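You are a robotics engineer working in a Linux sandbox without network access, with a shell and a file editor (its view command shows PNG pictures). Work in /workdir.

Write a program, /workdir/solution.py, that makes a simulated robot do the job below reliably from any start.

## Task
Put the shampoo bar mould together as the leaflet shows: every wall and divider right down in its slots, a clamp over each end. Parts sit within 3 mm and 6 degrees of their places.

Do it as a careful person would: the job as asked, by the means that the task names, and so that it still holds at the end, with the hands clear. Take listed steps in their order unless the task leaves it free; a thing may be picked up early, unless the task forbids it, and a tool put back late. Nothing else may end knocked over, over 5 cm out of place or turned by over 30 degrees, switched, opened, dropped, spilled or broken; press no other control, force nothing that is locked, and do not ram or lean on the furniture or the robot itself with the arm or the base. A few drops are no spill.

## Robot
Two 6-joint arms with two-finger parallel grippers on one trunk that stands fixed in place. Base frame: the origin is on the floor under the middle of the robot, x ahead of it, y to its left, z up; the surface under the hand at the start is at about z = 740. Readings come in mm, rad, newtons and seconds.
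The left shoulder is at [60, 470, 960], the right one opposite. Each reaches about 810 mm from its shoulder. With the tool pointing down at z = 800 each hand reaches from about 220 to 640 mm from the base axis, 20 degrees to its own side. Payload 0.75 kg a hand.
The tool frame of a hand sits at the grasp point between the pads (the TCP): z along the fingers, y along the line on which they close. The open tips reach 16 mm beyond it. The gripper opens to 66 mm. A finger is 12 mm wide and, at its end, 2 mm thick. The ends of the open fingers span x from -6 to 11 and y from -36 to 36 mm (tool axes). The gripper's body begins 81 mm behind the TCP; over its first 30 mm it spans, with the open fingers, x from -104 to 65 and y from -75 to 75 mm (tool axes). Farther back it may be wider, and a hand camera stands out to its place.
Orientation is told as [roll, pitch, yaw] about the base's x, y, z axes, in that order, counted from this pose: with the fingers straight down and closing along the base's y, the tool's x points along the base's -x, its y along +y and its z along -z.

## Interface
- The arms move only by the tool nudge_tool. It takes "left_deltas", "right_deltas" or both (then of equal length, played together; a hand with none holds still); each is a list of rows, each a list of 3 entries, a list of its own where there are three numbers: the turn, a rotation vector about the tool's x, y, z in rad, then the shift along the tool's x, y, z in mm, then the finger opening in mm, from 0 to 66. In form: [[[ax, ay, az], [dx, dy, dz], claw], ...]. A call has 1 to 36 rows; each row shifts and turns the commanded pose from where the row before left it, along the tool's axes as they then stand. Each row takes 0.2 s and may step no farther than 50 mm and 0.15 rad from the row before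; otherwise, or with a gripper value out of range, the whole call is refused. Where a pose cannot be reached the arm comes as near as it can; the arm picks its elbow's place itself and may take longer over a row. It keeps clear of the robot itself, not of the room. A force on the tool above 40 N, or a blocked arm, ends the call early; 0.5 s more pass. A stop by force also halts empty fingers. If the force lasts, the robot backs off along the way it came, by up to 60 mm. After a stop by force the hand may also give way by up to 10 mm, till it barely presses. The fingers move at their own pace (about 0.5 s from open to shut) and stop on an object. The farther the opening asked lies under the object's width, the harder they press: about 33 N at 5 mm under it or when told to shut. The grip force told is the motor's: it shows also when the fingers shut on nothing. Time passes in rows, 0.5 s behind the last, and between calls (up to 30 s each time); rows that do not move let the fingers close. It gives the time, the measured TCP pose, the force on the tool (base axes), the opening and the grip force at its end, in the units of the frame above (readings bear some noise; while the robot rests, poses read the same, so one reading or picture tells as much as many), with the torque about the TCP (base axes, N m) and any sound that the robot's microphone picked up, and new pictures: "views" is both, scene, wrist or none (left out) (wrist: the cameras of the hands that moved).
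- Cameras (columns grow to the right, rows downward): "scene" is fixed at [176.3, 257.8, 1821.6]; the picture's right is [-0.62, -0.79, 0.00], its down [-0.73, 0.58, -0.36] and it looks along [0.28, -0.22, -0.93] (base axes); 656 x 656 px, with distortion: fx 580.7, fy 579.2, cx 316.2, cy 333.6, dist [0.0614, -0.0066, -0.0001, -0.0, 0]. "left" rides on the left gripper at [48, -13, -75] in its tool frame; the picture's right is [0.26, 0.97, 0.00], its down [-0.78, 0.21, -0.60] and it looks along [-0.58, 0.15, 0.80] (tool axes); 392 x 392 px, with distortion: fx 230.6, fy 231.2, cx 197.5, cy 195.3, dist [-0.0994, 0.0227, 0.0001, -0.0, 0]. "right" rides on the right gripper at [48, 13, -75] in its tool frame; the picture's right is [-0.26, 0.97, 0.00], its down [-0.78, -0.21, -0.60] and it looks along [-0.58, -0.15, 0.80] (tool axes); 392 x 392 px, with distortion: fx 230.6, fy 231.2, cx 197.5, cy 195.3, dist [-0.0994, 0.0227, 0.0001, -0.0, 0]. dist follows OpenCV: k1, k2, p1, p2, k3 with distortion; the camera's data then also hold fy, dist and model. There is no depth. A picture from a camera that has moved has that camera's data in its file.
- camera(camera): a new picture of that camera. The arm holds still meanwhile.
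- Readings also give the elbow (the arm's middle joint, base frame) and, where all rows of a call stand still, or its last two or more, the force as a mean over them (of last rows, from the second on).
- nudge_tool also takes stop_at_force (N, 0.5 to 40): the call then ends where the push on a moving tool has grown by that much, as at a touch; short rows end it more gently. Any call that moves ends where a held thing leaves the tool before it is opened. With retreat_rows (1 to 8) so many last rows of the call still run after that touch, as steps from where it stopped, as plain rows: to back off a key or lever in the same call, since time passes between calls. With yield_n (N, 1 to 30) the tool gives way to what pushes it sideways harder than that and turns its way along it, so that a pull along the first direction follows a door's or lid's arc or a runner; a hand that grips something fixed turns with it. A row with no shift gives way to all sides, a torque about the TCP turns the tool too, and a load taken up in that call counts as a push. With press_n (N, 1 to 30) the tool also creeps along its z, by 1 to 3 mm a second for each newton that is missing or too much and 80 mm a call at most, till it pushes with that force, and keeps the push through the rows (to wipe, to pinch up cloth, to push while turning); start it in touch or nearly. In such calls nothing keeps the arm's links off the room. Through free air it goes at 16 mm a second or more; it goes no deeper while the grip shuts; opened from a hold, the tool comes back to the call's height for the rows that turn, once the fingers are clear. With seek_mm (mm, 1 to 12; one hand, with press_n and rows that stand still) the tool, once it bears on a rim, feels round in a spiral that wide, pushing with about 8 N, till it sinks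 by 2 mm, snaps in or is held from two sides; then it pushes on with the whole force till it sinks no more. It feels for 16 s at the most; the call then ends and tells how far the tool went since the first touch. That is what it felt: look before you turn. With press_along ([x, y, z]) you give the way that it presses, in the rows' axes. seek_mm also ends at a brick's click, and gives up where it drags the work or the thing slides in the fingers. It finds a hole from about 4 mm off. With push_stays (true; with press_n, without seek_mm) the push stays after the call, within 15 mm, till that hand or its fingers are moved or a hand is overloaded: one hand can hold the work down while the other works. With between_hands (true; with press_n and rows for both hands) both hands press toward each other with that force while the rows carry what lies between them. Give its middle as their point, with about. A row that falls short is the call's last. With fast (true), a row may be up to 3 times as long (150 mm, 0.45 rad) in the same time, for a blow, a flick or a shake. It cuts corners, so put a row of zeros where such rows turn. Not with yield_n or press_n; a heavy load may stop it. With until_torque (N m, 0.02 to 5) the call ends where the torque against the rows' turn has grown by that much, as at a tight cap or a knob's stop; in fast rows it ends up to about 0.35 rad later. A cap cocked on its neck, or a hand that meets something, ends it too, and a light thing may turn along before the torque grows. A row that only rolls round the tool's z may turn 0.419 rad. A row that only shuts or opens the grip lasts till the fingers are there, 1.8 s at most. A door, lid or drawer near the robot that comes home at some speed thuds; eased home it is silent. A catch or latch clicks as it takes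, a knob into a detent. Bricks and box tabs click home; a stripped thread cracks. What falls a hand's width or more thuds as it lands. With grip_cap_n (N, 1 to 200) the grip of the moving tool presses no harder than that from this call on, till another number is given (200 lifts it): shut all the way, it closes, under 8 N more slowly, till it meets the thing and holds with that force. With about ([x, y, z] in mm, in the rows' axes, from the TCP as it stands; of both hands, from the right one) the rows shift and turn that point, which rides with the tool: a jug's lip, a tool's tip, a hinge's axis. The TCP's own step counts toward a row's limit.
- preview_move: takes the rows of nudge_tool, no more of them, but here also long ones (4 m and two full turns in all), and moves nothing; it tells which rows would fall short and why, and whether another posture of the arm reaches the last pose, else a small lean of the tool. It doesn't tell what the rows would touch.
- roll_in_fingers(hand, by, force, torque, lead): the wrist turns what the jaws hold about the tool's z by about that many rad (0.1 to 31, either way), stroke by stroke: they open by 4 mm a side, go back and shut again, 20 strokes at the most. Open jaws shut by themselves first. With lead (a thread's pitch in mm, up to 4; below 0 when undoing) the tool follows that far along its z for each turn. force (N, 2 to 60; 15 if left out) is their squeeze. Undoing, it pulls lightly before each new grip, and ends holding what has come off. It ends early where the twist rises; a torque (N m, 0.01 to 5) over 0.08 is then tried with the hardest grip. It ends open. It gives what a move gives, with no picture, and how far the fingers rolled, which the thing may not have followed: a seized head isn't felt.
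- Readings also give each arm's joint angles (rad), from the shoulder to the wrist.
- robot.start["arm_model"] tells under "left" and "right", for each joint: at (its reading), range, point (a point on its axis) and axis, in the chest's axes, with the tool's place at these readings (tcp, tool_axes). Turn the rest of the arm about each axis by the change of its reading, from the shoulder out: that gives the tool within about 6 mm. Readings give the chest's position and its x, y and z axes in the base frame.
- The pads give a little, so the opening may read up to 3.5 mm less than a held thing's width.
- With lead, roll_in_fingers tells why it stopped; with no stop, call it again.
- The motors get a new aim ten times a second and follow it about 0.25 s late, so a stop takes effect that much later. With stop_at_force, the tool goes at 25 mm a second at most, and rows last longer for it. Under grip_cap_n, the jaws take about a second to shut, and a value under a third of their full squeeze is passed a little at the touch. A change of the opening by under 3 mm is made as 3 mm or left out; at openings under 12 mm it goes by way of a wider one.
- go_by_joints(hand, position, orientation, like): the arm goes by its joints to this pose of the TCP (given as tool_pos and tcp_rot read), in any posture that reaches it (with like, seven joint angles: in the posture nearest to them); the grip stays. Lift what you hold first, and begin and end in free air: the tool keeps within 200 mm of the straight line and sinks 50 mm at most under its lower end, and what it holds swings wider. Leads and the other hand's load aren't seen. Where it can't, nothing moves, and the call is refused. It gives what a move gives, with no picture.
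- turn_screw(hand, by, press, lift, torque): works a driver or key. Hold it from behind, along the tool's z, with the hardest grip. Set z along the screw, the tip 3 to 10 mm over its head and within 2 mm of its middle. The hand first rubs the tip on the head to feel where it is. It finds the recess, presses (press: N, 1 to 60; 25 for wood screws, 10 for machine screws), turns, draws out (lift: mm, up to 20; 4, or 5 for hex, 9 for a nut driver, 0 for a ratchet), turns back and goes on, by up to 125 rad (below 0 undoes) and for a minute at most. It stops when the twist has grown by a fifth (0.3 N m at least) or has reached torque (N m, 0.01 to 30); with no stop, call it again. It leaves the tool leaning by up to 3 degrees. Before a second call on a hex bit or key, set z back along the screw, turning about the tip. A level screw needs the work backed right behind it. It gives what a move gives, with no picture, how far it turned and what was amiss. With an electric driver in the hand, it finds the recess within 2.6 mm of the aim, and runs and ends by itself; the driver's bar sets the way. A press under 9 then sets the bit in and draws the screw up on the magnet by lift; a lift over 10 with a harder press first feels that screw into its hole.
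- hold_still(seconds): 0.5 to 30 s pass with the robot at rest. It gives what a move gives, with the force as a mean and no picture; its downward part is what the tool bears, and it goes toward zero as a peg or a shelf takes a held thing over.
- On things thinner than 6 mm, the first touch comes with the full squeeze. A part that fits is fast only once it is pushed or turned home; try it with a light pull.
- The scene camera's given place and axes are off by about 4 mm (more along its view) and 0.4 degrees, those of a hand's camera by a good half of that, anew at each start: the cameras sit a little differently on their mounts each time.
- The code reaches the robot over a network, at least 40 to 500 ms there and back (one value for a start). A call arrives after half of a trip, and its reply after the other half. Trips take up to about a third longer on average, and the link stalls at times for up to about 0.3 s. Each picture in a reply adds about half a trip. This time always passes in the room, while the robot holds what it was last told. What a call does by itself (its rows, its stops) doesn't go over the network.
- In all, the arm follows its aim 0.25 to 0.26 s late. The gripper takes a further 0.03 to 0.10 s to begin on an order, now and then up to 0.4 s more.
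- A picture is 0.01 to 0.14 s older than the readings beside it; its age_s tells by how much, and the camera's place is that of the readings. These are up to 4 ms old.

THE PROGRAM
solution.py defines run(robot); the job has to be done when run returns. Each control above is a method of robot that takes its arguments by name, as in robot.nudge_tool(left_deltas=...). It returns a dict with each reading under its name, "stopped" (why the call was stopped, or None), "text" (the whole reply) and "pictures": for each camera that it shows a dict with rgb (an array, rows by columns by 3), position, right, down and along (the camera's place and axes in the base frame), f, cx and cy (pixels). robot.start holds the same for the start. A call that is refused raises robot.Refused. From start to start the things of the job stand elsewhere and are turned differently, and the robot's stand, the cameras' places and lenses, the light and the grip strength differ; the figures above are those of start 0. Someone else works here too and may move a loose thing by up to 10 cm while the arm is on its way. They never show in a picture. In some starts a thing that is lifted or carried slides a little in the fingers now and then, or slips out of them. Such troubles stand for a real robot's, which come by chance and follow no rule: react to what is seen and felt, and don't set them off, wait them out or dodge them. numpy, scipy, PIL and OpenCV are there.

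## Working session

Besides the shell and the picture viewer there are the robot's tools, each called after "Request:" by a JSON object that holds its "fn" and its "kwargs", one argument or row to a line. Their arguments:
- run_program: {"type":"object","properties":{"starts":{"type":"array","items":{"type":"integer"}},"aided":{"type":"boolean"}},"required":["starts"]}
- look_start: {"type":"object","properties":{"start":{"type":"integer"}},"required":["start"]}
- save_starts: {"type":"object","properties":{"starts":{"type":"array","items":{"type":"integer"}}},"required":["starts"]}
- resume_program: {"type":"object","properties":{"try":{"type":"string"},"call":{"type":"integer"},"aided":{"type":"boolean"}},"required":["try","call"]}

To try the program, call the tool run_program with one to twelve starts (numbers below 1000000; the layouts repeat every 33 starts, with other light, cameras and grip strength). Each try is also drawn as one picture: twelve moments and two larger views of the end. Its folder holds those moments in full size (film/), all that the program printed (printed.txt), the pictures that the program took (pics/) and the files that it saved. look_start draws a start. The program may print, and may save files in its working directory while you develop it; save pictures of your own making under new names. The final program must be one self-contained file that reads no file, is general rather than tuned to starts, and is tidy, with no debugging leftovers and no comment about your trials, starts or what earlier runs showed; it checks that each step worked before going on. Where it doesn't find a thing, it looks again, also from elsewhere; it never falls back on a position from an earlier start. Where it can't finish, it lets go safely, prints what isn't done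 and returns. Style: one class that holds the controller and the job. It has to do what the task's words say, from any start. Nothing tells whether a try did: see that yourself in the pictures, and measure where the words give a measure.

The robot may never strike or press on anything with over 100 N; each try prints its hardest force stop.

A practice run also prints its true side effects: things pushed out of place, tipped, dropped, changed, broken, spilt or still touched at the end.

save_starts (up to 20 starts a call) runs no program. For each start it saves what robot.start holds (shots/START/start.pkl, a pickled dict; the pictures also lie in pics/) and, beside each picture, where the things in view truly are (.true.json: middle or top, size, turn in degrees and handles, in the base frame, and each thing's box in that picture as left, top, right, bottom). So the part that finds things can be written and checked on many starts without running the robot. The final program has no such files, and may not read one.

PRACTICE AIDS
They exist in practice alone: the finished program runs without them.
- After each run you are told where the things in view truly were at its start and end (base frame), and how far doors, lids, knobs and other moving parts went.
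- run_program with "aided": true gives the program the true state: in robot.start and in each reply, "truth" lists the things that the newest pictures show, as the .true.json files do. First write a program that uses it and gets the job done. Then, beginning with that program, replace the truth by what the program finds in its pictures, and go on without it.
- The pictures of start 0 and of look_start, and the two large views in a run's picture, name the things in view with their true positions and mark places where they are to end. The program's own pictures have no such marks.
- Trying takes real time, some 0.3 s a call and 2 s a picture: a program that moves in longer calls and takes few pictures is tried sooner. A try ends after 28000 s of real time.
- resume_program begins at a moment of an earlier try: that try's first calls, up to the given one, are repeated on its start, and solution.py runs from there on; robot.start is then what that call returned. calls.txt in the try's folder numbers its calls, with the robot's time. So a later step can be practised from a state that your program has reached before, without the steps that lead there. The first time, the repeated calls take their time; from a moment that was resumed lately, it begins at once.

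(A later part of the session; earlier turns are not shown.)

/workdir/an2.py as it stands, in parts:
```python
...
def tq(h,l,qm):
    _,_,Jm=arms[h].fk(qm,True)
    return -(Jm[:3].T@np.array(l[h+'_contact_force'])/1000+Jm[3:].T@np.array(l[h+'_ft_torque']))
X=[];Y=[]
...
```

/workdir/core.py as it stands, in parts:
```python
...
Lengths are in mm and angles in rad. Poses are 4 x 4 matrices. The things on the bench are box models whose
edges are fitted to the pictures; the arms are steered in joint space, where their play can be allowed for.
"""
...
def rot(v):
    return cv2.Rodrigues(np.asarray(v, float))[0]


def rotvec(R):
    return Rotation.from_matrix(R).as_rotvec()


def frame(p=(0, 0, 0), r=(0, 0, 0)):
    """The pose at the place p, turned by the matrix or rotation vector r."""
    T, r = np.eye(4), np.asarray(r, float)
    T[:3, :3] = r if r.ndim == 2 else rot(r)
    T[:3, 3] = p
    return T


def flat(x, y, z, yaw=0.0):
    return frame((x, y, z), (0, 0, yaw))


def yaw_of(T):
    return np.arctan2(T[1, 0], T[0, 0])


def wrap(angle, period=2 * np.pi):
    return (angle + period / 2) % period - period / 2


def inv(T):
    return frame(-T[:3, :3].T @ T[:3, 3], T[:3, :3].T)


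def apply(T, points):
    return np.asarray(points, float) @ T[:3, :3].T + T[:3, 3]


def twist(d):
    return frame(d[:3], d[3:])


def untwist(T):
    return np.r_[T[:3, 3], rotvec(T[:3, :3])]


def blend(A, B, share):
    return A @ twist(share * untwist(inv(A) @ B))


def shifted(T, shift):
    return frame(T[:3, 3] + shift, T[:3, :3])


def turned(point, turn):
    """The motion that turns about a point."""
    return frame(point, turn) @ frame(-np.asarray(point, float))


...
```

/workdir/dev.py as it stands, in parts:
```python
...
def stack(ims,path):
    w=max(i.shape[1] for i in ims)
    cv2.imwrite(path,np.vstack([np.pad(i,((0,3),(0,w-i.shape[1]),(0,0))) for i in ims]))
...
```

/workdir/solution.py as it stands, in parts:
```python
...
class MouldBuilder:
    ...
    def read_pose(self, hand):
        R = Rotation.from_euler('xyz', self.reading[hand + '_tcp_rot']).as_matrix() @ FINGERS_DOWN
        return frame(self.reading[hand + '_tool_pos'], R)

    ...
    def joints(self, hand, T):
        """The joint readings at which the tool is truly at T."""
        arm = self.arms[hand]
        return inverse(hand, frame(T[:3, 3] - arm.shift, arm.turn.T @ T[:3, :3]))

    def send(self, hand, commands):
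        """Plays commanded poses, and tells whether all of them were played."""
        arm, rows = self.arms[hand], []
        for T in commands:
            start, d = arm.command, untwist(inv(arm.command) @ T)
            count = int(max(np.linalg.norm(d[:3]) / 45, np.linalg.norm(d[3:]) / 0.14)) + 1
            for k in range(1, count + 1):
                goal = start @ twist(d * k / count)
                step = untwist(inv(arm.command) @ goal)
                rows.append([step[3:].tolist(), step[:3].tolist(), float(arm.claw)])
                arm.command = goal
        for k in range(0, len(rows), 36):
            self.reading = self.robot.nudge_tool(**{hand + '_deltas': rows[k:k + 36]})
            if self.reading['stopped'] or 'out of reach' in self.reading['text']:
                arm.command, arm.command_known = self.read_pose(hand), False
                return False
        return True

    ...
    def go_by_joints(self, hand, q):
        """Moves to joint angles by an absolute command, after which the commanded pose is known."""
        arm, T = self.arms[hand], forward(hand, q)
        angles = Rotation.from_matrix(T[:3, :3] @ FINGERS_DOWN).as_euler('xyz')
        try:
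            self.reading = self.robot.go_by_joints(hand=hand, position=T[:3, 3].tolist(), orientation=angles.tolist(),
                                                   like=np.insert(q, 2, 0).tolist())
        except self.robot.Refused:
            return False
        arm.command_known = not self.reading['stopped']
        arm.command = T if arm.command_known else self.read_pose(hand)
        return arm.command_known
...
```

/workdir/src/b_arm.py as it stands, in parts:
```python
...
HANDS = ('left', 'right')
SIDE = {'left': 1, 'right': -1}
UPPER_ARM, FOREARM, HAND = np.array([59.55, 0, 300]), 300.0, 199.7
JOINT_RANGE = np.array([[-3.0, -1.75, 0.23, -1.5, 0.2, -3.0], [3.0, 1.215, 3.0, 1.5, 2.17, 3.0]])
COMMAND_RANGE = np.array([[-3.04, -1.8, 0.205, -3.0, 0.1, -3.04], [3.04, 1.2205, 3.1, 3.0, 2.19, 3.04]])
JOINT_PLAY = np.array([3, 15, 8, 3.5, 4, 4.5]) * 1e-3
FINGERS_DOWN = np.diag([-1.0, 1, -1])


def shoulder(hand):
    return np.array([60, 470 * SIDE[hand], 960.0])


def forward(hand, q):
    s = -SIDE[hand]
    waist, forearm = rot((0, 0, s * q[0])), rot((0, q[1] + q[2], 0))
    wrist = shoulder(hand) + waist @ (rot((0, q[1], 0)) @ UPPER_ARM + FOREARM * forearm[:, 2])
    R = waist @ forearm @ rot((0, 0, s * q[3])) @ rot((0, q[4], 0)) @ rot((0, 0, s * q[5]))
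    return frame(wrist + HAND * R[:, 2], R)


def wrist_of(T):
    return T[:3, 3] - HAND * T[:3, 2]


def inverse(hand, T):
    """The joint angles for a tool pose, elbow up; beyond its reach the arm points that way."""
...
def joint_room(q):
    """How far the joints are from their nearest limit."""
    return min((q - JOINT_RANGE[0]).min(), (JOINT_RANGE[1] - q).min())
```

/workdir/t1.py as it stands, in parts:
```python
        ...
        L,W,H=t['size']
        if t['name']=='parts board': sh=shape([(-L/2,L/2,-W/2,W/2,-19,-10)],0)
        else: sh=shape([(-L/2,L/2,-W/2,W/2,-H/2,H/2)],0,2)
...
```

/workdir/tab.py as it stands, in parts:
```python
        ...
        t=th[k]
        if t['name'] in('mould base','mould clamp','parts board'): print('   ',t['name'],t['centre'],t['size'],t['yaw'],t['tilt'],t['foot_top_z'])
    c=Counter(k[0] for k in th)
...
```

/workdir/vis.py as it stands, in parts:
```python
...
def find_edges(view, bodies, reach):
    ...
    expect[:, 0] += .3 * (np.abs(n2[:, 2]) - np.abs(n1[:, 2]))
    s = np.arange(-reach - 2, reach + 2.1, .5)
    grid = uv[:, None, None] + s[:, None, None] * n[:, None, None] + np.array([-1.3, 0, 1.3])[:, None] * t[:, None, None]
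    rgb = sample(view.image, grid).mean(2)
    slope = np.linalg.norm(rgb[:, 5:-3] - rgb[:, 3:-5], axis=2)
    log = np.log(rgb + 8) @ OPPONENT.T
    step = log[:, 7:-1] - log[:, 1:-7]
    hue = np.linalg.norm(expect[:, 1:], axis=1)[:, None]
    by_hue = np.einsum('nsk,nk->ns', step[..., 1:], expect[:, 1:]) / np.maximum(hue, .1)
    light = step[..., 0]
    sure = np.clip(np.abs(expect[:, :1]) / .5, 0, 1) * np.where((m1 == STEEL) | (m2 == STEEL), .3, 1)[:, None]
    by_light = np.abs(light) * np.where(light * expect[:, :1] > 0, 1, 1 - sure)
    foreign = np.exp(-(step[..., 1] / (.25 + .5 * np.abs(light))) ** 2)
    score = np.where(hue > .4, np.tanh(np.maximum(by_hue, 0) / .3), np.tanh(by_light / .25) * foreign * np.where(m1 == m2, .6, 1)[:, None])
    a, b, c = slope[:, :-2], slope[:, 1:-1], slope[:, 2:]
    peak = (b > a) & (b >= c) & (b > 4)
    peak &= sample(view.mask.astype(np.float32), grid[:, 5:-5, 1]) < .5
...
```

```bash
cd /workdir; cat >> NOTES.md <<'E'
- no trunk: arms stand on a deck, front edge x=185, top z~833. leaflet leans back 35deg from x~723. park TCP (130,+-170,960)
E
cat > src/c_parts.py <<'E'

# ---------------------------------------------------------------- the things

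TABLE_Z = 740.0
TABLE, BROWN, TAN, WHITE, BOARD, STEEL, BLACK = range(7)
# Each material's lightness, red against blue, and green against both, as logarithms.
COLOURS = np.array([[0, .03, .04], [-.6, .75, -.04], [-.05, .75, .1], [.15, .03, 0], [-.9, -.08, 0], [0, 0, 0], [-1.5, 0, 0]])
OPPONENT = np.array([[.33, .34, .33], [1, 0, -1], [-.5, 1, -.5]])


def inside(boxes, points):
    return ((points[..., None, :] > boxes[:, 0]) & (points[..., None, :] < boxes[:, 1])).all(-1).any(-1)


def shape(boxes, materials, step=1.5):
    """A union of boxes (x0, x1, y0, y1, z0, z1), with points along its outer edges unless step is None."""
    boxes = np.array(boxes, float).reshape(-1, 3, 2).transpose(0, 2, 1)
    points, along, eye = [np.zeros((0, 3))], [np.zeros((0, 3))], np.eye(3)
    for (lo, hi), a in itertools.product(boxes if step else [], range(3)):
        b, c = (a + 1) % 3, (a + 2) % 3
        count = max(1, round((hi[a] - lo[a]) / step))
        for u, v in itertools.product((lo[b], hi[b]), (lo[c], hi[c])):
            X = np.outer(lo[a] + (np.arange(count) + .5) / count * (hi[a] - lo[a]) + 1e-3, eye[a]) + u * eye[b] + v * eye[c]
            filled = sum(inside(boxes, X + .1 * (s * eye[b] + t * eye[c])).astype(int) for s in (-1, 1) for t in (-1, 1))
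            points.append(X[filled % 2 == 1])
            along.append(np.tile(eye[a], (len(points[-1]), 1)))
    return NS(boxes=boxes, materials=np.broadcast_to(materials, len(boxes)), points=np.vstack(points),
              along=np.vstack(along), step=step)


def lands(length, slots, y, z):
    """The boxes between slots (middle, width) across a plate, which are wider at their upper mouth."""
    boxes = []
    for flare, heights in ((0, (z[0], z[1] - 2.5)), (1.8, (z[1] - 2.5, z[1]))):
        xs = [-length / 2] + [middle + s * (width + flare) / 2 for middle, width in slots for s in (-1, 1)] + [length / 2]
        boxes += [(a, b, *y, *heights) for a, b in zip(xs[::2], xs[1::2])]
    return boxes


def part_kind(size, boxes, materials, depth, leads, offsets, grip=19):
    """A kind of part: how deep it goes in, how far each end leads as it enters, and where it may be gripped."""
    return NS(length=size[0], thick=size[1], height=size[2], shape=shape(boxes, materials), depth=depth, leads=leads,
              offsets=offsets, grip=grip)


DIVIDERS_AT, ENDS_AT, SIDES_AT = (-60, -20, 20, 60), 105, 56
THIN_SLOTS = [(x, 4.7) for x in DIVIDERS_AT]
# A part's x runs along it and its z is up; the slots of a wall face its +y.
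SIDE_WALL = part_kind((240, 12, 62), [(-120, 120, -6, 1, -31, 31)]
                      + lands(240, [(-ENDS_AT, 10.7)] + THIN_SLOTS + [(ENDS_AT, 10.7)], (1, 6), (-31, 31)),
                      TAN, depth=12, leads=(-2.0, 1.2), offsets=(0, 40, -40))
END_WALL = part_kind((108, 10, 50), [(-54, 54, -5, 0, -25, 25)] + lands(108, [(0, 4.7)], (0, 5), (-25, 25)),
                     TAN, depth=50, leads=(-1.2, 1.2), offsets=(0, 14, 26, -14, -26))
LONG_DIVIDER = part_kind((209, 4, 50), [(-104.5, 104.5, -2, 2, -25, -1)] + lands(209, THIN_SLOTS, (-2, 2), (-1, 25)),
                         WHITE, depth=50, leads=(-1.8, 1.0), offsets=(0, 40, -40))
SHORT_DIVIDER = part_kind((109, 4, 62), [(-54.5, 54.5, -2, 2, -5.5, 31), (-54.5, -2.35, -2, 2, -31, -5.5),
                                         (2.35, 54.5, -2, 2, -31, -5.5)],
                          WHITE, depth=50, leads=(-1.5, 1.5), offsets=(16, 26, -16, -26))
CLAMP = part_kind((134, 14, 46), [(-66, 66, -7, 7, 4, 8), (-66, -63, -7, 7, -23, 4), (63, 66, -7, 7, -23, 4),
                                  (-6, 6, -6, 6, 8, 23)],
                  [STEEL, STEEL, STEEL, BLACK], depth=27, leads=(1.5, -1.2), offsets=(0,), grip=17)

BASE = shape([(-135, 135, -78, 78, 0, 12), (-135, 135, -48.8, 48.8, 12, 24)]
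             + [(-135, 135, y, y + 14.8, 12, 24) for y in (-78, 63.2)]
             + [(x, x + 14, y, y + 14.4, 12, 24) for x in (-135, 121) for y in (-63.2, 48.8)], BROWN)
RIM_AT, RIM_WIDTH = 70.2, 15.6
PARTS_BOARD = shape([(-142.5, 142.5, -132.5, 132.5, 0, 9), (-48, 48, -111, -89, 9, 38)], BOARD)
# The holders of a board; its y runs away from the robot.
HOLDERS = {'left': [(SIDE_WALL, 0, -35), (SIDE_WALL, 0, 30), (LONG_DIVIDER, 0, 100)],
           'right': [(END_WALL, x, 100) for x in (-72, 72)] + [(SHORT_DIVIDER, x, y) for y in (-35, 30) for x in (-72, 72)]}


def gripper(opening):
    """Roughly what a hand hides."""
    fingers = [(-7, 9, *sorted((s * opening / 2, s * (opening / 2 + thick))), z - 27, z)
               for s in (-1, 1) for thick, z in ((10, 16), (25, -11), (36, -38))]
    return shape(fingers + [(-104, 65, -45, 45, -220, -78), (-30, 30, -70, 70, -110, -65)], BLACK, None)


def body(shape_, local, parent=None, **more):
    return NS(shape=shape_, local=local, parent=parent, **more)


def world(b):
    return b.local if b.parent is None else world(b.parent) @ b.local


def attach(b, parent):
    b.local, b.parent = world(b) if parent is None else inv(world(parent)) @ world(b), parent


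def rides_on(b, carrier):
    return b is not None and (b is carrier or rides_on(b.parent, carrier))

E
cat > src/d_vis.py <<'E'

# ---------------------------------------------------------------- seeing

FINGER_OPENINGS = (4, 30, 66)
# The two fingers in the left hand's picture at those openings; the right hand's picture is its mirror image.
FINGER_OUTLINES = np.array([
    [[(-9, 400), (-9, 180), (50, 163), (198, 141), (196, 160), (144, 400)],
     [(207, 400), (201, 162), (208, 145), (330, 226), (400, 236), (400, 400)]],
    [[(-9, 400), (-9, 154), (25, 160), (166, 134), (166, 152), (74, 400)],
     [(250, 400), (229, 173), (238, 152), (360, 232), (400, 238), (400, 400)]],
    [[(-9, 400), (-9, 135), (10, 133), (122, 123), (122, 148), (10, 400)],
     [(304, 400), (266, 182), (277, 163), (380, 220), (400, 220), (400, 400)]]], float)


def project(picture, X):
    xy = X[..., :2] / np.maximum(X[..., 2:], 1e-3)
    r2 = np.minimum((xy * xy).sum(-1, keepdims=True), 3.0)
    k1, k2 = picture['dist'][:2]
    return xy * (1 + r2 * (k1 + r2 * k2)) * [picture['f'], picture['fy']] + [picture['cx'], picture['cy']]


def unproject(picture, uv):
    xy = seen = (uv - [picture['cx'], picture['cy']]) / [picture['f'], picture['fy']]
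    k1, k2 = picture['dist'][:2]
    for _ in range(8):
        r2 = (xy * xy).sum(-1, keepdims=True)
        xy = seen / (1 + r2 * (k1 + r2 * k2))
    return np.concatenate([xy, np.ones_like(xy[..., :1])], -1)


def camera_pose(picture):
    U, _, V = np.linalg.svd(np.array([picture['right'], picture['down'], picture['along']], float).T)
    return frame(picture['position'], U @ V)


def make_view(picture, camera, hand=None, opening=0.0):
    """A picture with its camera's body and with a mask over the hand's own fingers."""
    mask = np.zeros(picture['rgb'].shape[:2], np.uint8)
    if hand:
        outlines = np.tensordot([np.interp(opening, FINGER_OPENINGS, e) for e in np.eye(3)], FINGER_OUTLINES, 1)
        if hand == 'right':
            outlines[..., 0] = 2 * picture['cx'] - outlines[..., 0]
        for outline in outlines:
            cv2.fillPoly(mask, [outline.round().astype(np.int32)], 1)
        mask = cv2.dilate(mask, np.ones((9, 9), np.uint8))
    return NS(picture=picture, camera=camera, image=picture['rgb'].astype(np.float32), mask=mask.astype(np.float32))


def sample(image, uv):
    grid = uv.reshape(len(uv), -1, 2).astype(np.float32)
    values = cv2.remap(image, grid[..., 0], grid[..., 1], cv2.INTER_LINEAR, borderMode=cv2.BORDER_REPLICATE)
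    return values.reshape(uv.shape[:-1] + image.shape[2:])


def cast(origin, rays, bodies):
    """What each ray meets first: how far along it, the material, the face's normal and the body's index."""
    far = np.where(rays[:, 2] < -1e-6, (TABLE_Z - 6 - origin[2]) / np.minimum(rays[:, 2], -1e-6), 1e6)
    material, normal, owner = np.full(len(rays), TABLE), np.tile([0., 0, 1], (len(rays), 1)), np.full(len(rays), -1)
    for i, b in enumerate(bodies):
        T = world(b)
        boxes, d = b.shape.boxes - apply(inv(T), origin), rays @ T[:3, :3]
        rate = 1 / np.where(np.abs(d) < 1e-9, 1e-9, d)
        t1, t2 = boxes[:, 0].min(0) * rate, boxes[:, 1].max(0) * rate
        k = np.flatnonzero(np.maximum(np.minimum(t1, t2).max(1), 0) < np.maximum(t1, t2).min(1))
        t1, t2 = boxes[:, 0] * rate[k, None], boxes[:, 1] * rate[k, None]
        entry = np.minimum(t1, t2)
        near = entry.max(2)
        near[(near > np.maximum(t1, t2).min(2)) | (near < 0)] = np.inf
        n = np.flatnonzero(near.min(1) < far[k])
        k, box = k[n], near[n].argmin(1)
        axis = entry[n, box].argmax(1)
        far[k], material[k], owner[k] = near[n, box], b.shape.materials[box], i
        normal[k] = -T[:3, :3].T[axis] * np.sign(d[k, axis])[:, None]
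    return far, material, normal, owner


def visible_edges(view, bodies, spacing=3.0):
    """Points on the model edges that a view should show, with the change of colour to expect across each."""
    picture, camera = view.picture, world(view.camera)
    to_camera, eye, size = inv(camera), camera[:3, 3], np.array(view.mask.shape[::-1])
    X, along, owner = [], [], []
    for i, b in enumerate(bodies):
        T = world(b)
        P, A = apply(T, b.shape.points), b.shape.along @ T[:3, :3].T
        C = apply(to_camera, P)
        uv = project(picture, C)
        keep = (C[:, 2] > 15) & (np.hypot(C[:, 0], C[:, 1]) < 1.6 * C[:, 2]) & (uv > 4).all(1) & (uv < size - 5).all(1)
        pixels = np.linalg.norm(project(picture, apply(to_camera, P + A * (b.shape.step or 0))) - uv, axis=1)
        k = np.flatnonzero(keep & (np.arange(len(P)) * .618034 % 1 < pixels / spacing))
        k = k[view.mask[tuple(uv[k].round().astype(int).T[::-1])] == 0]
        X.append(P[k])
        along.append(A[k])
        owner.append(np.full(len(k), i))
    X, along, owner = np.vstack(X), np.vstack(along), np.concatenate(owner)
    k = cast(eye, X - eye, bodies)[0] > 1 - 1.0 / np.linalg.norm(X - eye, axis=1)
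    X, along, owner = X[k], along[k], owner[k]
    C = apply(to_camera, X)
    uv = project(picture, C)
    tangent = project(picture, apply(to_camera, X + .5 * along)) - uv
    across = tangent[:, ::-1] * [1, -1] / (np.linalg.norm(tangent, axis=1, keepdims=True) + 1e-9)
    (far1, m1, n1, o1), (far2, m2, n2, o2) = [cast(eye, unproject(picture, uv + s * across) @ camera[:3, :3].T, bodies)
                                              for s in (-1.2, 1.2)]
    k = ((m1 != m2) | (np.abs((n1 * n2).sum(1)) < .9)) & (np.minimum(far1, far2) > .93 * C[:, 2]) & ((o1 == owner) | (o2 == owner))
    change = COLOURS[m2] - COLOURS[m1]
    change[:, 0] += .3 * (np.abs(n2[:, 2]) - np.abs(n1[:, 2]))
    return NS(X=X[k], owner=owner[k], uv=uv[k], across=across[k], change=change[k], same=(m1 == m2)[k],
              shiny=((m1 == STEEL) | (m2 == STEEL))[k])


def match_edges(view, edges, reach):
    """The likeliest picture edges within reach pixels across each model edge: their offsets and scores."""
    s = np.arange(-reach - 2, reach + 2.1, .5)
    tangent = edges.across[:, ::-1] * [1, -1]
    grid = (edges.uv[:, None, None] + s[:, None, None] * edges.across[:, None, None]
            + np.array([[-1.3], [0], [1.3]]) * tangent[:, None, None])
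    rgb = sample(view.image, grid).mean(2)
    colour = np.log(rgb + 8) @ OPPONENT.T
    step, expected = colour[:, 8:] - colour[:, :-8], edges.change
    step = .5 * step + .5 * (colour[:, 6:-2] - colour[:, 2:-6])
    light, hue = step[..., 0], np.linalg.norm(expected[:, 1:], axis=1, keepdims=True)
    by_hue = np.einsum('nsk,nk->ns', step[..., 1:], expected[:, 1:]) / np.maximum(hue, .1)
    sure = np.clip(np.abs(expected[:, :1]) / .5, 0, 1) * np.where(edges.shiny, .3, 1)[:, None]
    by_light = np.abs(light) * np.where(light * expected[:, :1] > 0, 1, 1 - sure)
    neutral = np.exp(-(step[..., 1] / (.25 + .5 * np.abs(light))) ** 2) * np.where(edges.same, .6, 1)[:, None]
    score = np.where(hue > .4, np.tanh(np.maximum(by_hue, 0) / .3), np.tanh(by_light / .25) * neutral)
    slope = np.linalg.norm(rgb[:, 5:-3] - rgb[:, 3:-5], axis=2)
    a, b, c = slope[:, :-2], slope[:, 1:-1], slope[:, 2:]
    peak = (b > a) & (b >= c) & (b > 4) & (sample(view.mask, grid[:, 5:-5, 1]) < .5)
    score = score[:, 1:-1] * peak
    offset = s[5:-5] + .25 * (a - c) / np.minimum(a - 2 * b + c, -1e-6) * peak
    best = np.argsort(-score, 1)[:, :3 + reach // 6]
    return np.take_along_axis(offset, best, 1), np.take_along_axis(score, best, 1)


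def edge_rates(view, edges, bodies, movers):
    """How far each edge point moves in the picture for a small twist of each mover."""
    to_camera = inv(world(view.camera))
    G = np.stack([((project(view.picture, apply(to_camera, edges.X + .1 * d)) - edges.uv) * edges.across).sum(1) / .1
                  for d in np.eye(3)], 1)
    rates = []
    for mover in movers:
        T = world(mover)
        sign = np.array([rides_on(b, mover) for b in bodies], float)[edges.owner] - rides_on(view.camera, mover)
        rates.append(sign[:, None] * np.hstack([G @ T[:3, :3], np.cross(edges.X - T[:3, 3], G) @ T[:3, :3]]))
    return np.hstack(rates)


def fit(views, bodies, free, reaches=(14, 6, 3), starts=24):
    """Moves the free bodies, each given with six standard deviations, until the model edges lie on the pictures'.

    Each body is left with the number of its edge points that are in view (seen) and that were found (hits).
    """
    movers = [b for b, _ in free]
    sigma = np.concatenate([np.asarray(s, float) for _, s in free])
    use, origins = np.flatnonzero(sigma), [b.local for b in movers]
    x, rng = np.zeros(len(sigma)), np.random.default_rng(0)
    for b in bodies:
        b.seen = b.hits = 0
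    for reach in reaches:
        found = [(view, edges) for view in views for edges in [visible_edges(view, bodies)] if len(edges.X) > 2]
        if not found:
            return 0.0
        J = (np.vstack([edge_rates(view, edges, bodies, movers) for view, edges in found]) * sigma)[:, use]
        offset, score = map(np.vstack, zip(*[match_edges(view, edges, reach) for view, edges in found]))
        d = np.vstack([np.zeros(len(use)), rng.normal(size=((starts - 1) * (reach > 4), len(use)))])
        d *= np.minimum(1, .5 * reach / (np.sqrt(((d @ J.T) ** 2).mean(1, keepdims=True)) + 1e-9))
        for width in np.geomspace(max(.7, reach / 4), .7, 9):
            miss = offset - (d @ J.T)[..., None]
            w = score * np.exp(-.5 * (miss / width) ** 2)
            total = w.sum(2)
            weight = total / (total + .15) * score.max(1) / max(width, 1.2) ** 2
            pull = (w * miss).sum(2) / (total + 1e-9) * weight
            H = (J.T * weight[:, None]) @ J + np.eye(len(use))
            d = d + np.linalg.solve(H, (pull @ J - x[use] - d)[..., None])[..., 0]
        miss = offset - (d @ J.T)[..., None]
        merit = (score * np.exp(-.5 * miss ** 2)).max(2).sum(1) - ((x[use] + d) ** 2).sum(1)
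        best = merit.argmax()
        x[use] += d[best]
        for b, origin, step in zip(movers, origins, (x * sigma).reshape(-1, 6)):
            b.local = origin @ twist(step)
    hit, owner = ((np.abs(miss[best]) < 1.3) & (score > .15)).any(1), np.concatenate([edges.owner for _, edges in found])
    for i, b in enumerate(bodies):
        b.seen, b.hits = int((owner == i).sum()), int(hit[owner == i].sum())
    return merit[best]

E
cat > src/e_motion.py <<'E'

# ---------------------------------------------------------------- the controller and the job

class MouldBuilder:
    """Steers both arms and puts the mould together."""

    def __init__(self, robot):
        self.robot = robot
        self.reading = robot.start
        self.arms = {hand: self.new_arm(hand) for hand in HANDS}
        self.base, self.boards, self.parts = None, {}, []

    def new_arm(self, hand):
        read = self.read_pose(hand)
        tool = body(gripper(66), read)
        camera = body(None, inv(read) @ camera_pose(self.reading['pictures'][hand]), tool)
        return NS(tool=tool, camera=camera, held=None, claw=66.0, command=read, command_known=False,
                  lag=np.r_[np.zeros(6), JOINT_PLAY], lag_doubt=np.diag(np.r_[np.full(6, 8e-3), 0.2 * JOINT_PLAY] ** 2),
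                  shift=np.zeros(3), turn=np.eye(3), sightings=[])

    # ------------------------------------------------------------ moving

    def read_pose(self, hand):
        R = Rotation.from_euler('xyz', self.reading[hand + '_tcp_rot']).as_matrix() @ FINGERS_DOWN
        return frame(self.reading[hand + '_tool_pos'], R)

    def pose(self, hand):
        """Where the tool truly is: its reading, put right by what the pictures have shown."""
        arm, T = self.arms[hand], self.read_pose(hand)
        return frame(T[:3, 3] + arm.shift, arm.turn @ T[:3, :3])

    def joints(self, hand, T):
        """The joint readings at which the tool is truly at T."""
        arm = self.arms[hand]
        return inverse(hand, frame(T[:3, 3] - arm.shift, arm.turn.T @ T[:3, :3]))

    def send(self, hand, commands):
        """Plays commanded poses, and tells whether all of them were played."""
        arm, rows = self.arms[hand], []
        for T in commands:
            start, d = arm.command, untwist(inv(arm.command) @ T)
            count = int(max(np.linalg.norm(d[:3]) / 45, np.linalg.norm(d[3:]) / 0.14)) + 1
            for k in range(1, count + 1):
                goal = start @ twist(d * k / count)
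                step = untwist(inv(arm.command) @ goal)
                rows.append([step[3:].tolist(), step[:3].tolist(), float(arm.claw)])
                arm.command = goal
        done = True
        while rows and done:
            self.reading, rows = self.robot.nudge_tool(**{hand + '_deltas': rows[:36]}), rows[36:]
            done = not self.reading['stopped'] and 'out of reach' not in self.reading['text']
        if not done:
            arm.command, arm.command_known = self.read_pose(hand), False
        arm.tool.local = self.pose(hand)
        return done

    def follow(self, hand, path, free=True):
        """Leads the joints through a path of readings. Each is commanded ahead by its sag and by its play."""
        arm = self.arms[hand]
        start = reached = inverse(hand, self.read_pose(hand))
        aim, way, run, commands = inverse(hand, arm.command), np.zeros(6), np.zeros(6), []
        for q in path:
            moves = (np.abs(q - reached) > 7e-4) | ((q - reached) * way > 0)
            run = np.where(moves & ((q - reached) * way <= 0), 0, run) + moves * np.abs(q - reached)
            way = np.where(moves, np.sign(q - reached), way)
            sag = arm.lag[:6] + usual_sag(q)
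            taut = np.where(moves, reached + sag + 0.8 * way * arm.lag[6:], aim)
            if ((taut - aim) * way).max() > 8e-3 and np.abs(q - reached).max() < 0.04:
                commands.append(np.where((taut - aim) * way > 0, taut, aim))
            reached, aim = np.where(moves, q, reached), np.where(moves, q + sag + way * arm.lag[6:], aim)
            commands.append(aim)
        done = self.send(hand, [forward(hand, np.clip(c, *COMMAND_RANGE)) for c in commands])
        if done and free:
            self.learn_lag(hand, start, way * (run > 3e-3))
        return done

    def learn_lag(self, hand, start, way):
        """One Kalman step on the sag and the play of the joints that have just slid in free air."""
        arm, q = self.arms[hand], inverse(hand, self.read_pose(hand))
        lag, moved = inverse(hand, arm.command) - q - usual_sag(q), way != 0
        arm.lag_doubt += np.diag(np.repeat([1, 0.01], 6)) * (3e-4 + 0.006 * np.linalg.norm(q - start)) ** 2
        scatter = np.linalg.pinv(joint_rates(hand, q) / np.repeat([0.35, 2.3e-3], 3)[:, None])
        noise = (scatter @ scatter.T + 7e-4 ** 2 * np.eye(6))[np.ix_(moved, moved)]
        H = np.hstack([np.eye(6), np.diag(way)])[moved]
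        gain = arm.lag_doubt @ H.T @ np.linalg.inv(H @ arm.lag_doubt @ H.T + noise)
        arm.lag += gain @ np.clip(lag[moved] - H @ arm.lag, -0.025, 0.025)
        arm.lag_doubt -= gain @ H @ arm.lag_doubt
        arm.lag[6:] = np.clip(arm.lag[6:], 0.4 * JOINT_PLAY, 2 * JOINT_PLAY)

    def line(self, hand, start, goals, step):
        """The joints along straight lines through true poses, about step mm apart."""
        path = []
        for goal in goals:
            d = untwist(inv(start) @ goal)
            count = int(max(np.linalg.norm(d[:3]), 200 * np.linalg.norm(d[3:])) / step) + 1
            path += [self.joints(hand, self.within_reach(hand, blend(start, goal, k / count))) for k in range(1, count + 1)]
            start = goal
        return path

    def glide(self, hand, *goals, step=8.0, free=True):
        return self.follow(hand, self.line(hand, self.pose(hand), goals, step), free)

    def slide(self, hand, *shifts, step=3.0):
        """Shifts the command without turning it, which the arm follows best."""
        commands = [self.arms[hand].command]
        for shift in shifts:
            count = int(np.linalg.norm(shift) / step) + 1
            commands += [shifted(commands[-1], np.asarray(shift) * k / count) for k in range(1, count + 1)]
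        return self.send(hand, commands[1:])

    def settle(self, hand, goal, heading=(0, 0, -1), points=((0, 0, 0),), within=0.6, tries=4):
        """Brings the given points of the tool over their goals, with the play taken up for a move along heading."""
        q = self.joints(hand, goal)
        run_up = 6e-3 * np.sign(self.joints(hand, shifted(goal, heading)) - q)
        for k in range(tries):
            self.follow(hand, self.line(hand, self.pose(hand), [goal], 8)[:-1] + [q - run_up, q - run_up / 2, q])
            miss = apply(self.pose(hand), points) - apply(goal, points)
            if np.linalg.norm(miss * [1, 1, 0.4], axis=1).max() < within * (1 + 0.2 * k):
                break

    def within_reach(self, hand, T):
        """The pose drawn toward the shoulder as far as the arm needs."""
        toward = (shoulder(hand) - wrist_of(T)) * [1, 1, 0]
        for _ in range(150):
            q = self.joints(hand, T)
            if q[1] < JOINT_RANGE[1, 1] and q[2] > JOINT_RANGE[0, 2]:
                break
            T = shifted(T, toward / np.linalg.norm(toward))
        return T

    def travel(self, hand, goal):
        """Goes up, across above everything, and down to a pose."""
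        arm, start = self.arms[hand], self.pose(hand)
        if arm.sightings:
            _, arm.shift, arm.turn = min(reversed(arm.sightings), key=lambda s: pose_distance(s[0], goal))
        start = self.pose(hand)
        up, over = [self.within_reach(hand, shifted(T, (0, 0, max(0, TRAVEL_Z - T[2, 3])))) for T in (start, goal)]
        turn = wrap(np.arctan2(*over[1::-1, 1]) - np.arctan2(*up[1::-1, 1]))
        ways = [self.swing(hand, up, over, angle) for angle in (turn, turn - 2 * np.pi * np.sign(turn))]
        ways = [way for way in ways if min(map(joint_room, way)) > -0.02 and np.abs(np.diff(way, axis=0)).max() < 0.5]
        ends = self.joints(hand, up), self.joints(hand, over)
        across = ways[0] if ways else list(np.linspace(*ends, int(np.abs(ends[1] - ends[0]).max() / 0.08) + 2))
        done = self.follow(hand, self.line(hand, start, [up], 20) + across)
        if done and not arm.command_known:
            self.go_by_joints(hand, across[-1])
        return done and self.glide(hand, goal, step=15)

    def swing(self, hand, start, goal, angle):
        """The joints for a straight move of the wrist while the hand turns by an angle about the vertical."""
        rest = rotvec(start[:3, :3].T @ rot((0, 0, -angle)) @ goal[:3, :3])
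        span = max(np.linalg.norm(wrist_of(goal) - wrist_of(start)) / 28, abs(angle) / 0.11, np.linalg.norm(rest) / 0.08)
        path = []
        for share in (1 - np.cos(np.linspace(0, np.pi, int(1.3 * span) + 2))) / 2:
            R = rot((0, 0, share * angle)) @ start[:3, :3] @ rot(share * rest)
            wrist = wrist_of(start) * (1 - share) + wrist_of(goal) * share
            path.append(self.joints(hand, frame(wrist + HAND * R[:, 2], R)))
        return path

    def go_by_joints(self, hand, q):
        """Moves by an absolute command, after which the commanded pose is known."""
        arm, T = self.arms[hand], forward(hand, q)
        angles = Rotation.from_matrix(T[:3, :3] @ FINGERS_DOWN).as_euler('xyz')
        try:
            self.reading = self.robot.go_by_joints(hand=hand, position=T[:3, 3].tolist(), orientation=angles.tolist(),
                                                   like=np.insert(q, 2, 0).tolist())
        except self.robot.Refused:
            return
        arm.command_known = not self.reading['stopped']
        arm.command = T if arm.command_known else self.read_pose(hand)
        arm.tool.local = self.pose(hand)

    def set_claw(self, hand, opening):
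        arm = self.arms[hand]
        arm.claw = opening
        self.send(hand, [arm.command] * 2)
        return self.reading[hand + '_width']

    def park(self, hand):
        self.arms[hand].claw = 66.0
        self.travel(hand, flat(130, 170 * SIDE[hand], 970, -SIDE[hand] * 1.3) @ frame(r=FINGERS_DOWN))

E
python - <<'E'
import re
s=open('src/b_arm.py').read()
s=s.replace("JOINT_PLAY = np.array([3, 15, 8, 3.5, 4, 4.5]) * 1e-3","JOINT_PLAY = np.array([2.8, 15, 7.5, 2.5, 2.5, 3]) * 1e-3")
s=s.replace("FINGERS_DOWN = np.diag([-1.0, 1, -1])\n","FINGERS_DOWN = np.diag([-1.0, 1, -1])\nFINGER_TIP = 16.0\nTRAVEL_Z = 905.0\n")
s=s.rstrip()+'''


def joint_rates(hand, q):
    """How the tool shifts and turns with each joint."""
    back = inv(forward(hand, q))
    return np.stack([untwist(back @ forward(hand, q + 1e-4 * e)) / 1e-4 for e in np.eye(6)], 1)


def usual_sag(q):
    """By how much the command differs from the reading of joints that bear the arm's weight."""
    return np.array([0, -0.028 * np.sin(q[1] + 0.2), -0.008, 0, 0, 0])


def pose_distance(A, B):
    d = untwist(inv(A) @ B)
    return np.linalg.norm(d[:3]) + 100 * np.linalg.norm(d[3:])

'''
open('src/b_arm.py','w').write(s)
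E
cat > src/f_job.py <<'E'
    # ------------------------------------------------------------ looking

    def picture(self, name):
        self.reading = self.robot.camera(camera=name)
        picture = self.reading['pictures'][name]
        if name not in HANDS:
            return make_view(picture, body(None, camera_pose(picture)))
        arm, opening = self.arms[name], self.reading[name + '_width']
        arm.tool.local, arm.tool.shape = self.pose(name), gripper(opening)
        return make_view(picture, arm.camera, name, opening)

    def bodies(self):
        return [self.base, *self.boards.values(), *self.parts]

    def look(self, hands, focus, slip=1.0):
        """Takes pictures with these hands and fits the hands and the things near the focus to them."""
        views = [self.picture(hand) for hand in hands]
        near = [b for b in self.bodies() if np.linalg.norm((world(b) - world(focus))[:3, 3]) < 260]
        near += [b.parent for b in near if b.parent is not None and not any(b.parent is n for n in near + self.tools())]
        near = list({id(b): b for b in near}.values())
        free, doubt = [], 0.0
        for hand in hands:
            arm = self.arms[hand]
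            way = min([pose_distance(s[0], arm.tool.local) for s in arm.sightings[-1:]], default=1e3)
            known = min([pose_distance(s[0], arm.tool.local) for s in arm.sightings], default=1e3)
            spread = min(8, 0.8 + 0.02 * known + min(2, 0.03 * way))
            free.append((arm.tool, np.repeat([spread, 0.006 * spread], 3)))
            doubt = max(doubt, spread)
        for b in near:
            if b.parent is None:
                free.append((b, (0.6, 0.6, 0, 0, 0, 0.004) if rides_on(focus, b) else (4, 4, 0, 0, 0, 0.03)))
            elif any(b.parent is tool for tool in self.tools()):
                free.append((b, (2 * slip, 1.0, 2 * slip, 0.008, 0.025 * slip, 0.008)))
            else:
                free.append((b, (0.5, 0.3, 0.1, 0.004, 0, 0.002)))
        reaches = (40, 16, 6, 3) if doubt > 6 else (20, 8, 4, 3) if doubt > 2 or slip > 1 else (8, 4, 3)
        fit(views, near + self.tools(), free, reaches)
        for hand in hands:
            arm, read = self.arms[hand], self.read_pose(hand)
            arm.shift, arm.turn = arm.tool.local[:3, 3] - read[:3, 3], arm.tool.local[:3, :3] @ read[:3, :3].T
            arm.sightings.append((arm.tool.local, arm.shift, arm.turn))
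        return views, near

    def tools(self):
        return [arm.tool for arm in self.arms.values()]

    def watch_pose(self, hand, target, others):
        """A pose from which this hand sees the target between its open fingers, clear of the other hand's poses."""
        azimuth = np.arctan2(*(target - shoulder(hand))[1::-1])
        theirs = np.vstack([apply(T, HAND_BALLS[:, :3]) for T in others])
        radii = HAND_BALLS[:, 3:] + np.tile(HAND_BALLS[:, 3], len(others))
        for distance in range(150, 330, 10):
            T = flat(target[0], target[1], 880, azimuth) @ frame((-distance, 22 * SIDE[hand], 0), (0, -0.3, 0)) @ frame(r=FINGERS_DOWN)
            if (np.linalg.norm(apply(T, HAND_BALLS[:, :3])[:, None] - theirs, axis=2) - radii).min() > 30:
                break
        return T

    # ------------------------------------------------------------ the base

    def work_place(self):
        """Where the base is within easy reach of both arms and clear of everything else."""
        places = [flat(x, y, TABLE_Z, yaw) for x in (360, 375, 390) for y in range(-40, 90, 10) for yaw in (-0.85, -0.95)]
        return min(places, key=lambda T: 0.25 * T[0, 3] + 0.15 * abs(T[1, 3]) - min(self.room_round_base(T), 35))

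    def room_round_base(self, T):
        others = [*self.boards.values(), *[p for p in self.parts if p.parent is None]]
        outline = np.vstack([apply(inv(T) @ world(b), b.shape.points[::5]) for b in others])
        beyond = np.abs(outline[:, :2]) - (135, 78)
        return (np.linalg.norm(np.maximum(beyond, 0), axis=1) + np.minimum(beyond.max(1), 0)).min()

    def base_route(self, goal):
        """Poses that take the base to the goal with the most room to spare."""
        start = world(self.base)
        turn, routes = wrap(yaw_of(goal) - yaw_of(start)), []
        for early, aside, part in itertools.product((0, 0.25, 0.5, 0.75), (-30, -15, 0, 15, 30), (0, 0.3, 0.7, 1)):
            x, y = (start[:2, 3] * (1 - early) + goal[:2, 3] * early) + (0, aside)
            middle = flat(x, y, TABLE_Z, yaw_of(start) + part * turn)
            route = [blend(A, B, k / 4) for A, B in ((start, middle), (middle, goal)) for k in range(1, 5)]
            room = min(min(map(self.room_round_base, route)), 15)
            routes.append((room - 0.05 * (pose_distance(start, middle) + pose_distance(middle, goal)), route))
        return max(routes, key=lambda r: r[0])[1]

    def draw_base_near(self):
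        """Takes the base by a rim and slides it to where both arms work well."""
        hand, goal = 'left', self.work_place()
        if abs(wrap(yaw_of(world(self.base)) - yaw_of(goal))) > np.pi / 2:
            self.base.local = self.base.local @ flat(0, 0, 0, np.pi)
        grips = [(hold((-offset, s * RIM_AT, 17), lean), abs(lean - 0.2) + 0.006 * offset)
                 for s in (-1, 1) for offset in (0, 20, 40, 70) for lean in (0.1, 0.2, 0.3, 0.45, 0.6)]
        grip, _ = min(grips, key=lambda g: g[1] + max(strain(self.joints(hand, T @ g[0])) for T in (world(self.base), goal)))
        self.travel(hand, self.within_reach(hand, shifted(world(self.base) @ grip, (0, 0, 130))))
        self.look([hand], self.base)
        self.glide(hand, shifted(world(self.base) @ grip, (0, 0, 35)), step=15)
        self.look([hand], self.base)
        self.arms[hand].claw = RIM_WIDTH + 8
        self.settle(hand, shifted(world(self.base) @ grip, (0, 0, 14)), within=0.9)
        self.slide(hand, (0, 0, -14))
        self.set_claw(hand, 0.0)
        self.drag(hand, self.base, self.base_route(goal))
        self.set_claw(hand, RIM_WIDTH + 7)
        self.glide(hand, shifted(self.pose(hand), (0, 0, 25)), free=False)
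        self.arms[hand].claw = 66.0
        self.glide(hand, shifted(self.pose(hand), (0, 0, 100)), step=20)
        self.look([hand], self.base)

    def drag(self, hand, thing, route):
        """Slides a gripped thing along a route, leading by as much as the arm gives."""
        grip, lead = inv(world(thing)) @ self.pose(hand), np.zeros(6)
        for T in route + route[-1:] * 2:
            goal = T @ grip
            self.glide(hand, frame(goal[:3, 3] + lead[:3], rot(lead[3:]) @ goal[:3, :3]), step=6, free=False)
            at = self.pose(hand)
            miss = np.r_[(goal - at)[:2, 3], 0, 0, 0, rotvec(goal[:3, :3] @ at[:3, :3].T)[2]]
            lead = np.clip(lead + 0.7 * miss, *np.outer((-1, 1), (35, 35, 0, 0, 0, 0.15)))
        self.glide(hand, blend(self.pose(hand), goal, 0.1), free=False)
        T = self.pose(hand) @ inv(grip)
        thing.local = flat(T[0, 3], T[1, 3], TABLE_Z, yaw_of(T))

    # ------------------------------------------------------------ the parts

    def plan(self, hand, part, seats):
        """The easiest way to take a part from where it stands to one of these poses on the base."""
        kind, options = part.kind, []
        foot = apply(world(part), (0, 0, -kind.height / 2))
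        toward = np.sign(world(part)[:3, 1] @ (foot - shoulder(hand))) * world(part)[:3, 0]
        for seat, flip, lean, offset in itertools.product(seats, (0, np.pi), np.radians(range(-24, 37, 6)), kind.offsets):
            grip = flat(0, 0, 0, flip) @ hold((-offset, 0, kind.height / 2 - kind.grip), lean)
            T = world(self.base) @ seat @ grip
            cost = 1.2 * abs(lean - 0.3) + 0.008 * abs(offset - 10) + 0.5 * (lean < 0)
            cost += max(strain(self.joints(hand, shifted(T, (0, 0, z)))) for z in (0, kind.depth + 15))
            for tilt in np.radians(range(0, 16, 1)) if cost < 50 else ():
                taken = turned(foot, toward * tilt) @ world(part)
                if joint_room(self.joints(hand, taken @ grip)) > 0:
                    options.append(NS(cost=cost + 14 * tilt + 200 * max(0, tilt - 0.12), seat=seat, grip=grip, tilt=tilt,
                                      lean=inv(world(part)) @ taken, near_end=-np.cos(flip)))
                    break
        return min(options, key=lambda o: o.cost, default=None)

    def pick(self, hand, part, seats):
        arm = self.arms[hand]
        arm.claw = 66.0
        plan = self.plan(hand, part, seats)
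        self.travel(hand, self.within_reach(hand, shifted(world(part) @ plan.lean @ plan.grip, (0, 0, 65))))
        self.look([hand], part)
        first, plan = plan, self.plan(hand, part, seats)
        if pose_distance(first.grip, plan.grip) > 80:
            self.travel(hand, self.within_reach(hand, shifted(world(part) @ plan.lean @ plan.grip, (0, 0, 65))))
            self.look([hand], part)
        goal = world(part) @ plan.lean @ plan.grip
        arm.claw = min(66.0, part.kind.thick + 22 + 100 * plan.tilt)
        self.glide(hand, self.within_reach(hand, shifted(goal, (0, 0, 30))), step=12)
        self.settle(hand, goal, within=1.2, tries=3)
        self.set_claw(hand, 0.0)
        held = untwist(inv(plan.grip) @ inv(inv(self.pose(hand)) @ world(part) @ plan.lean))
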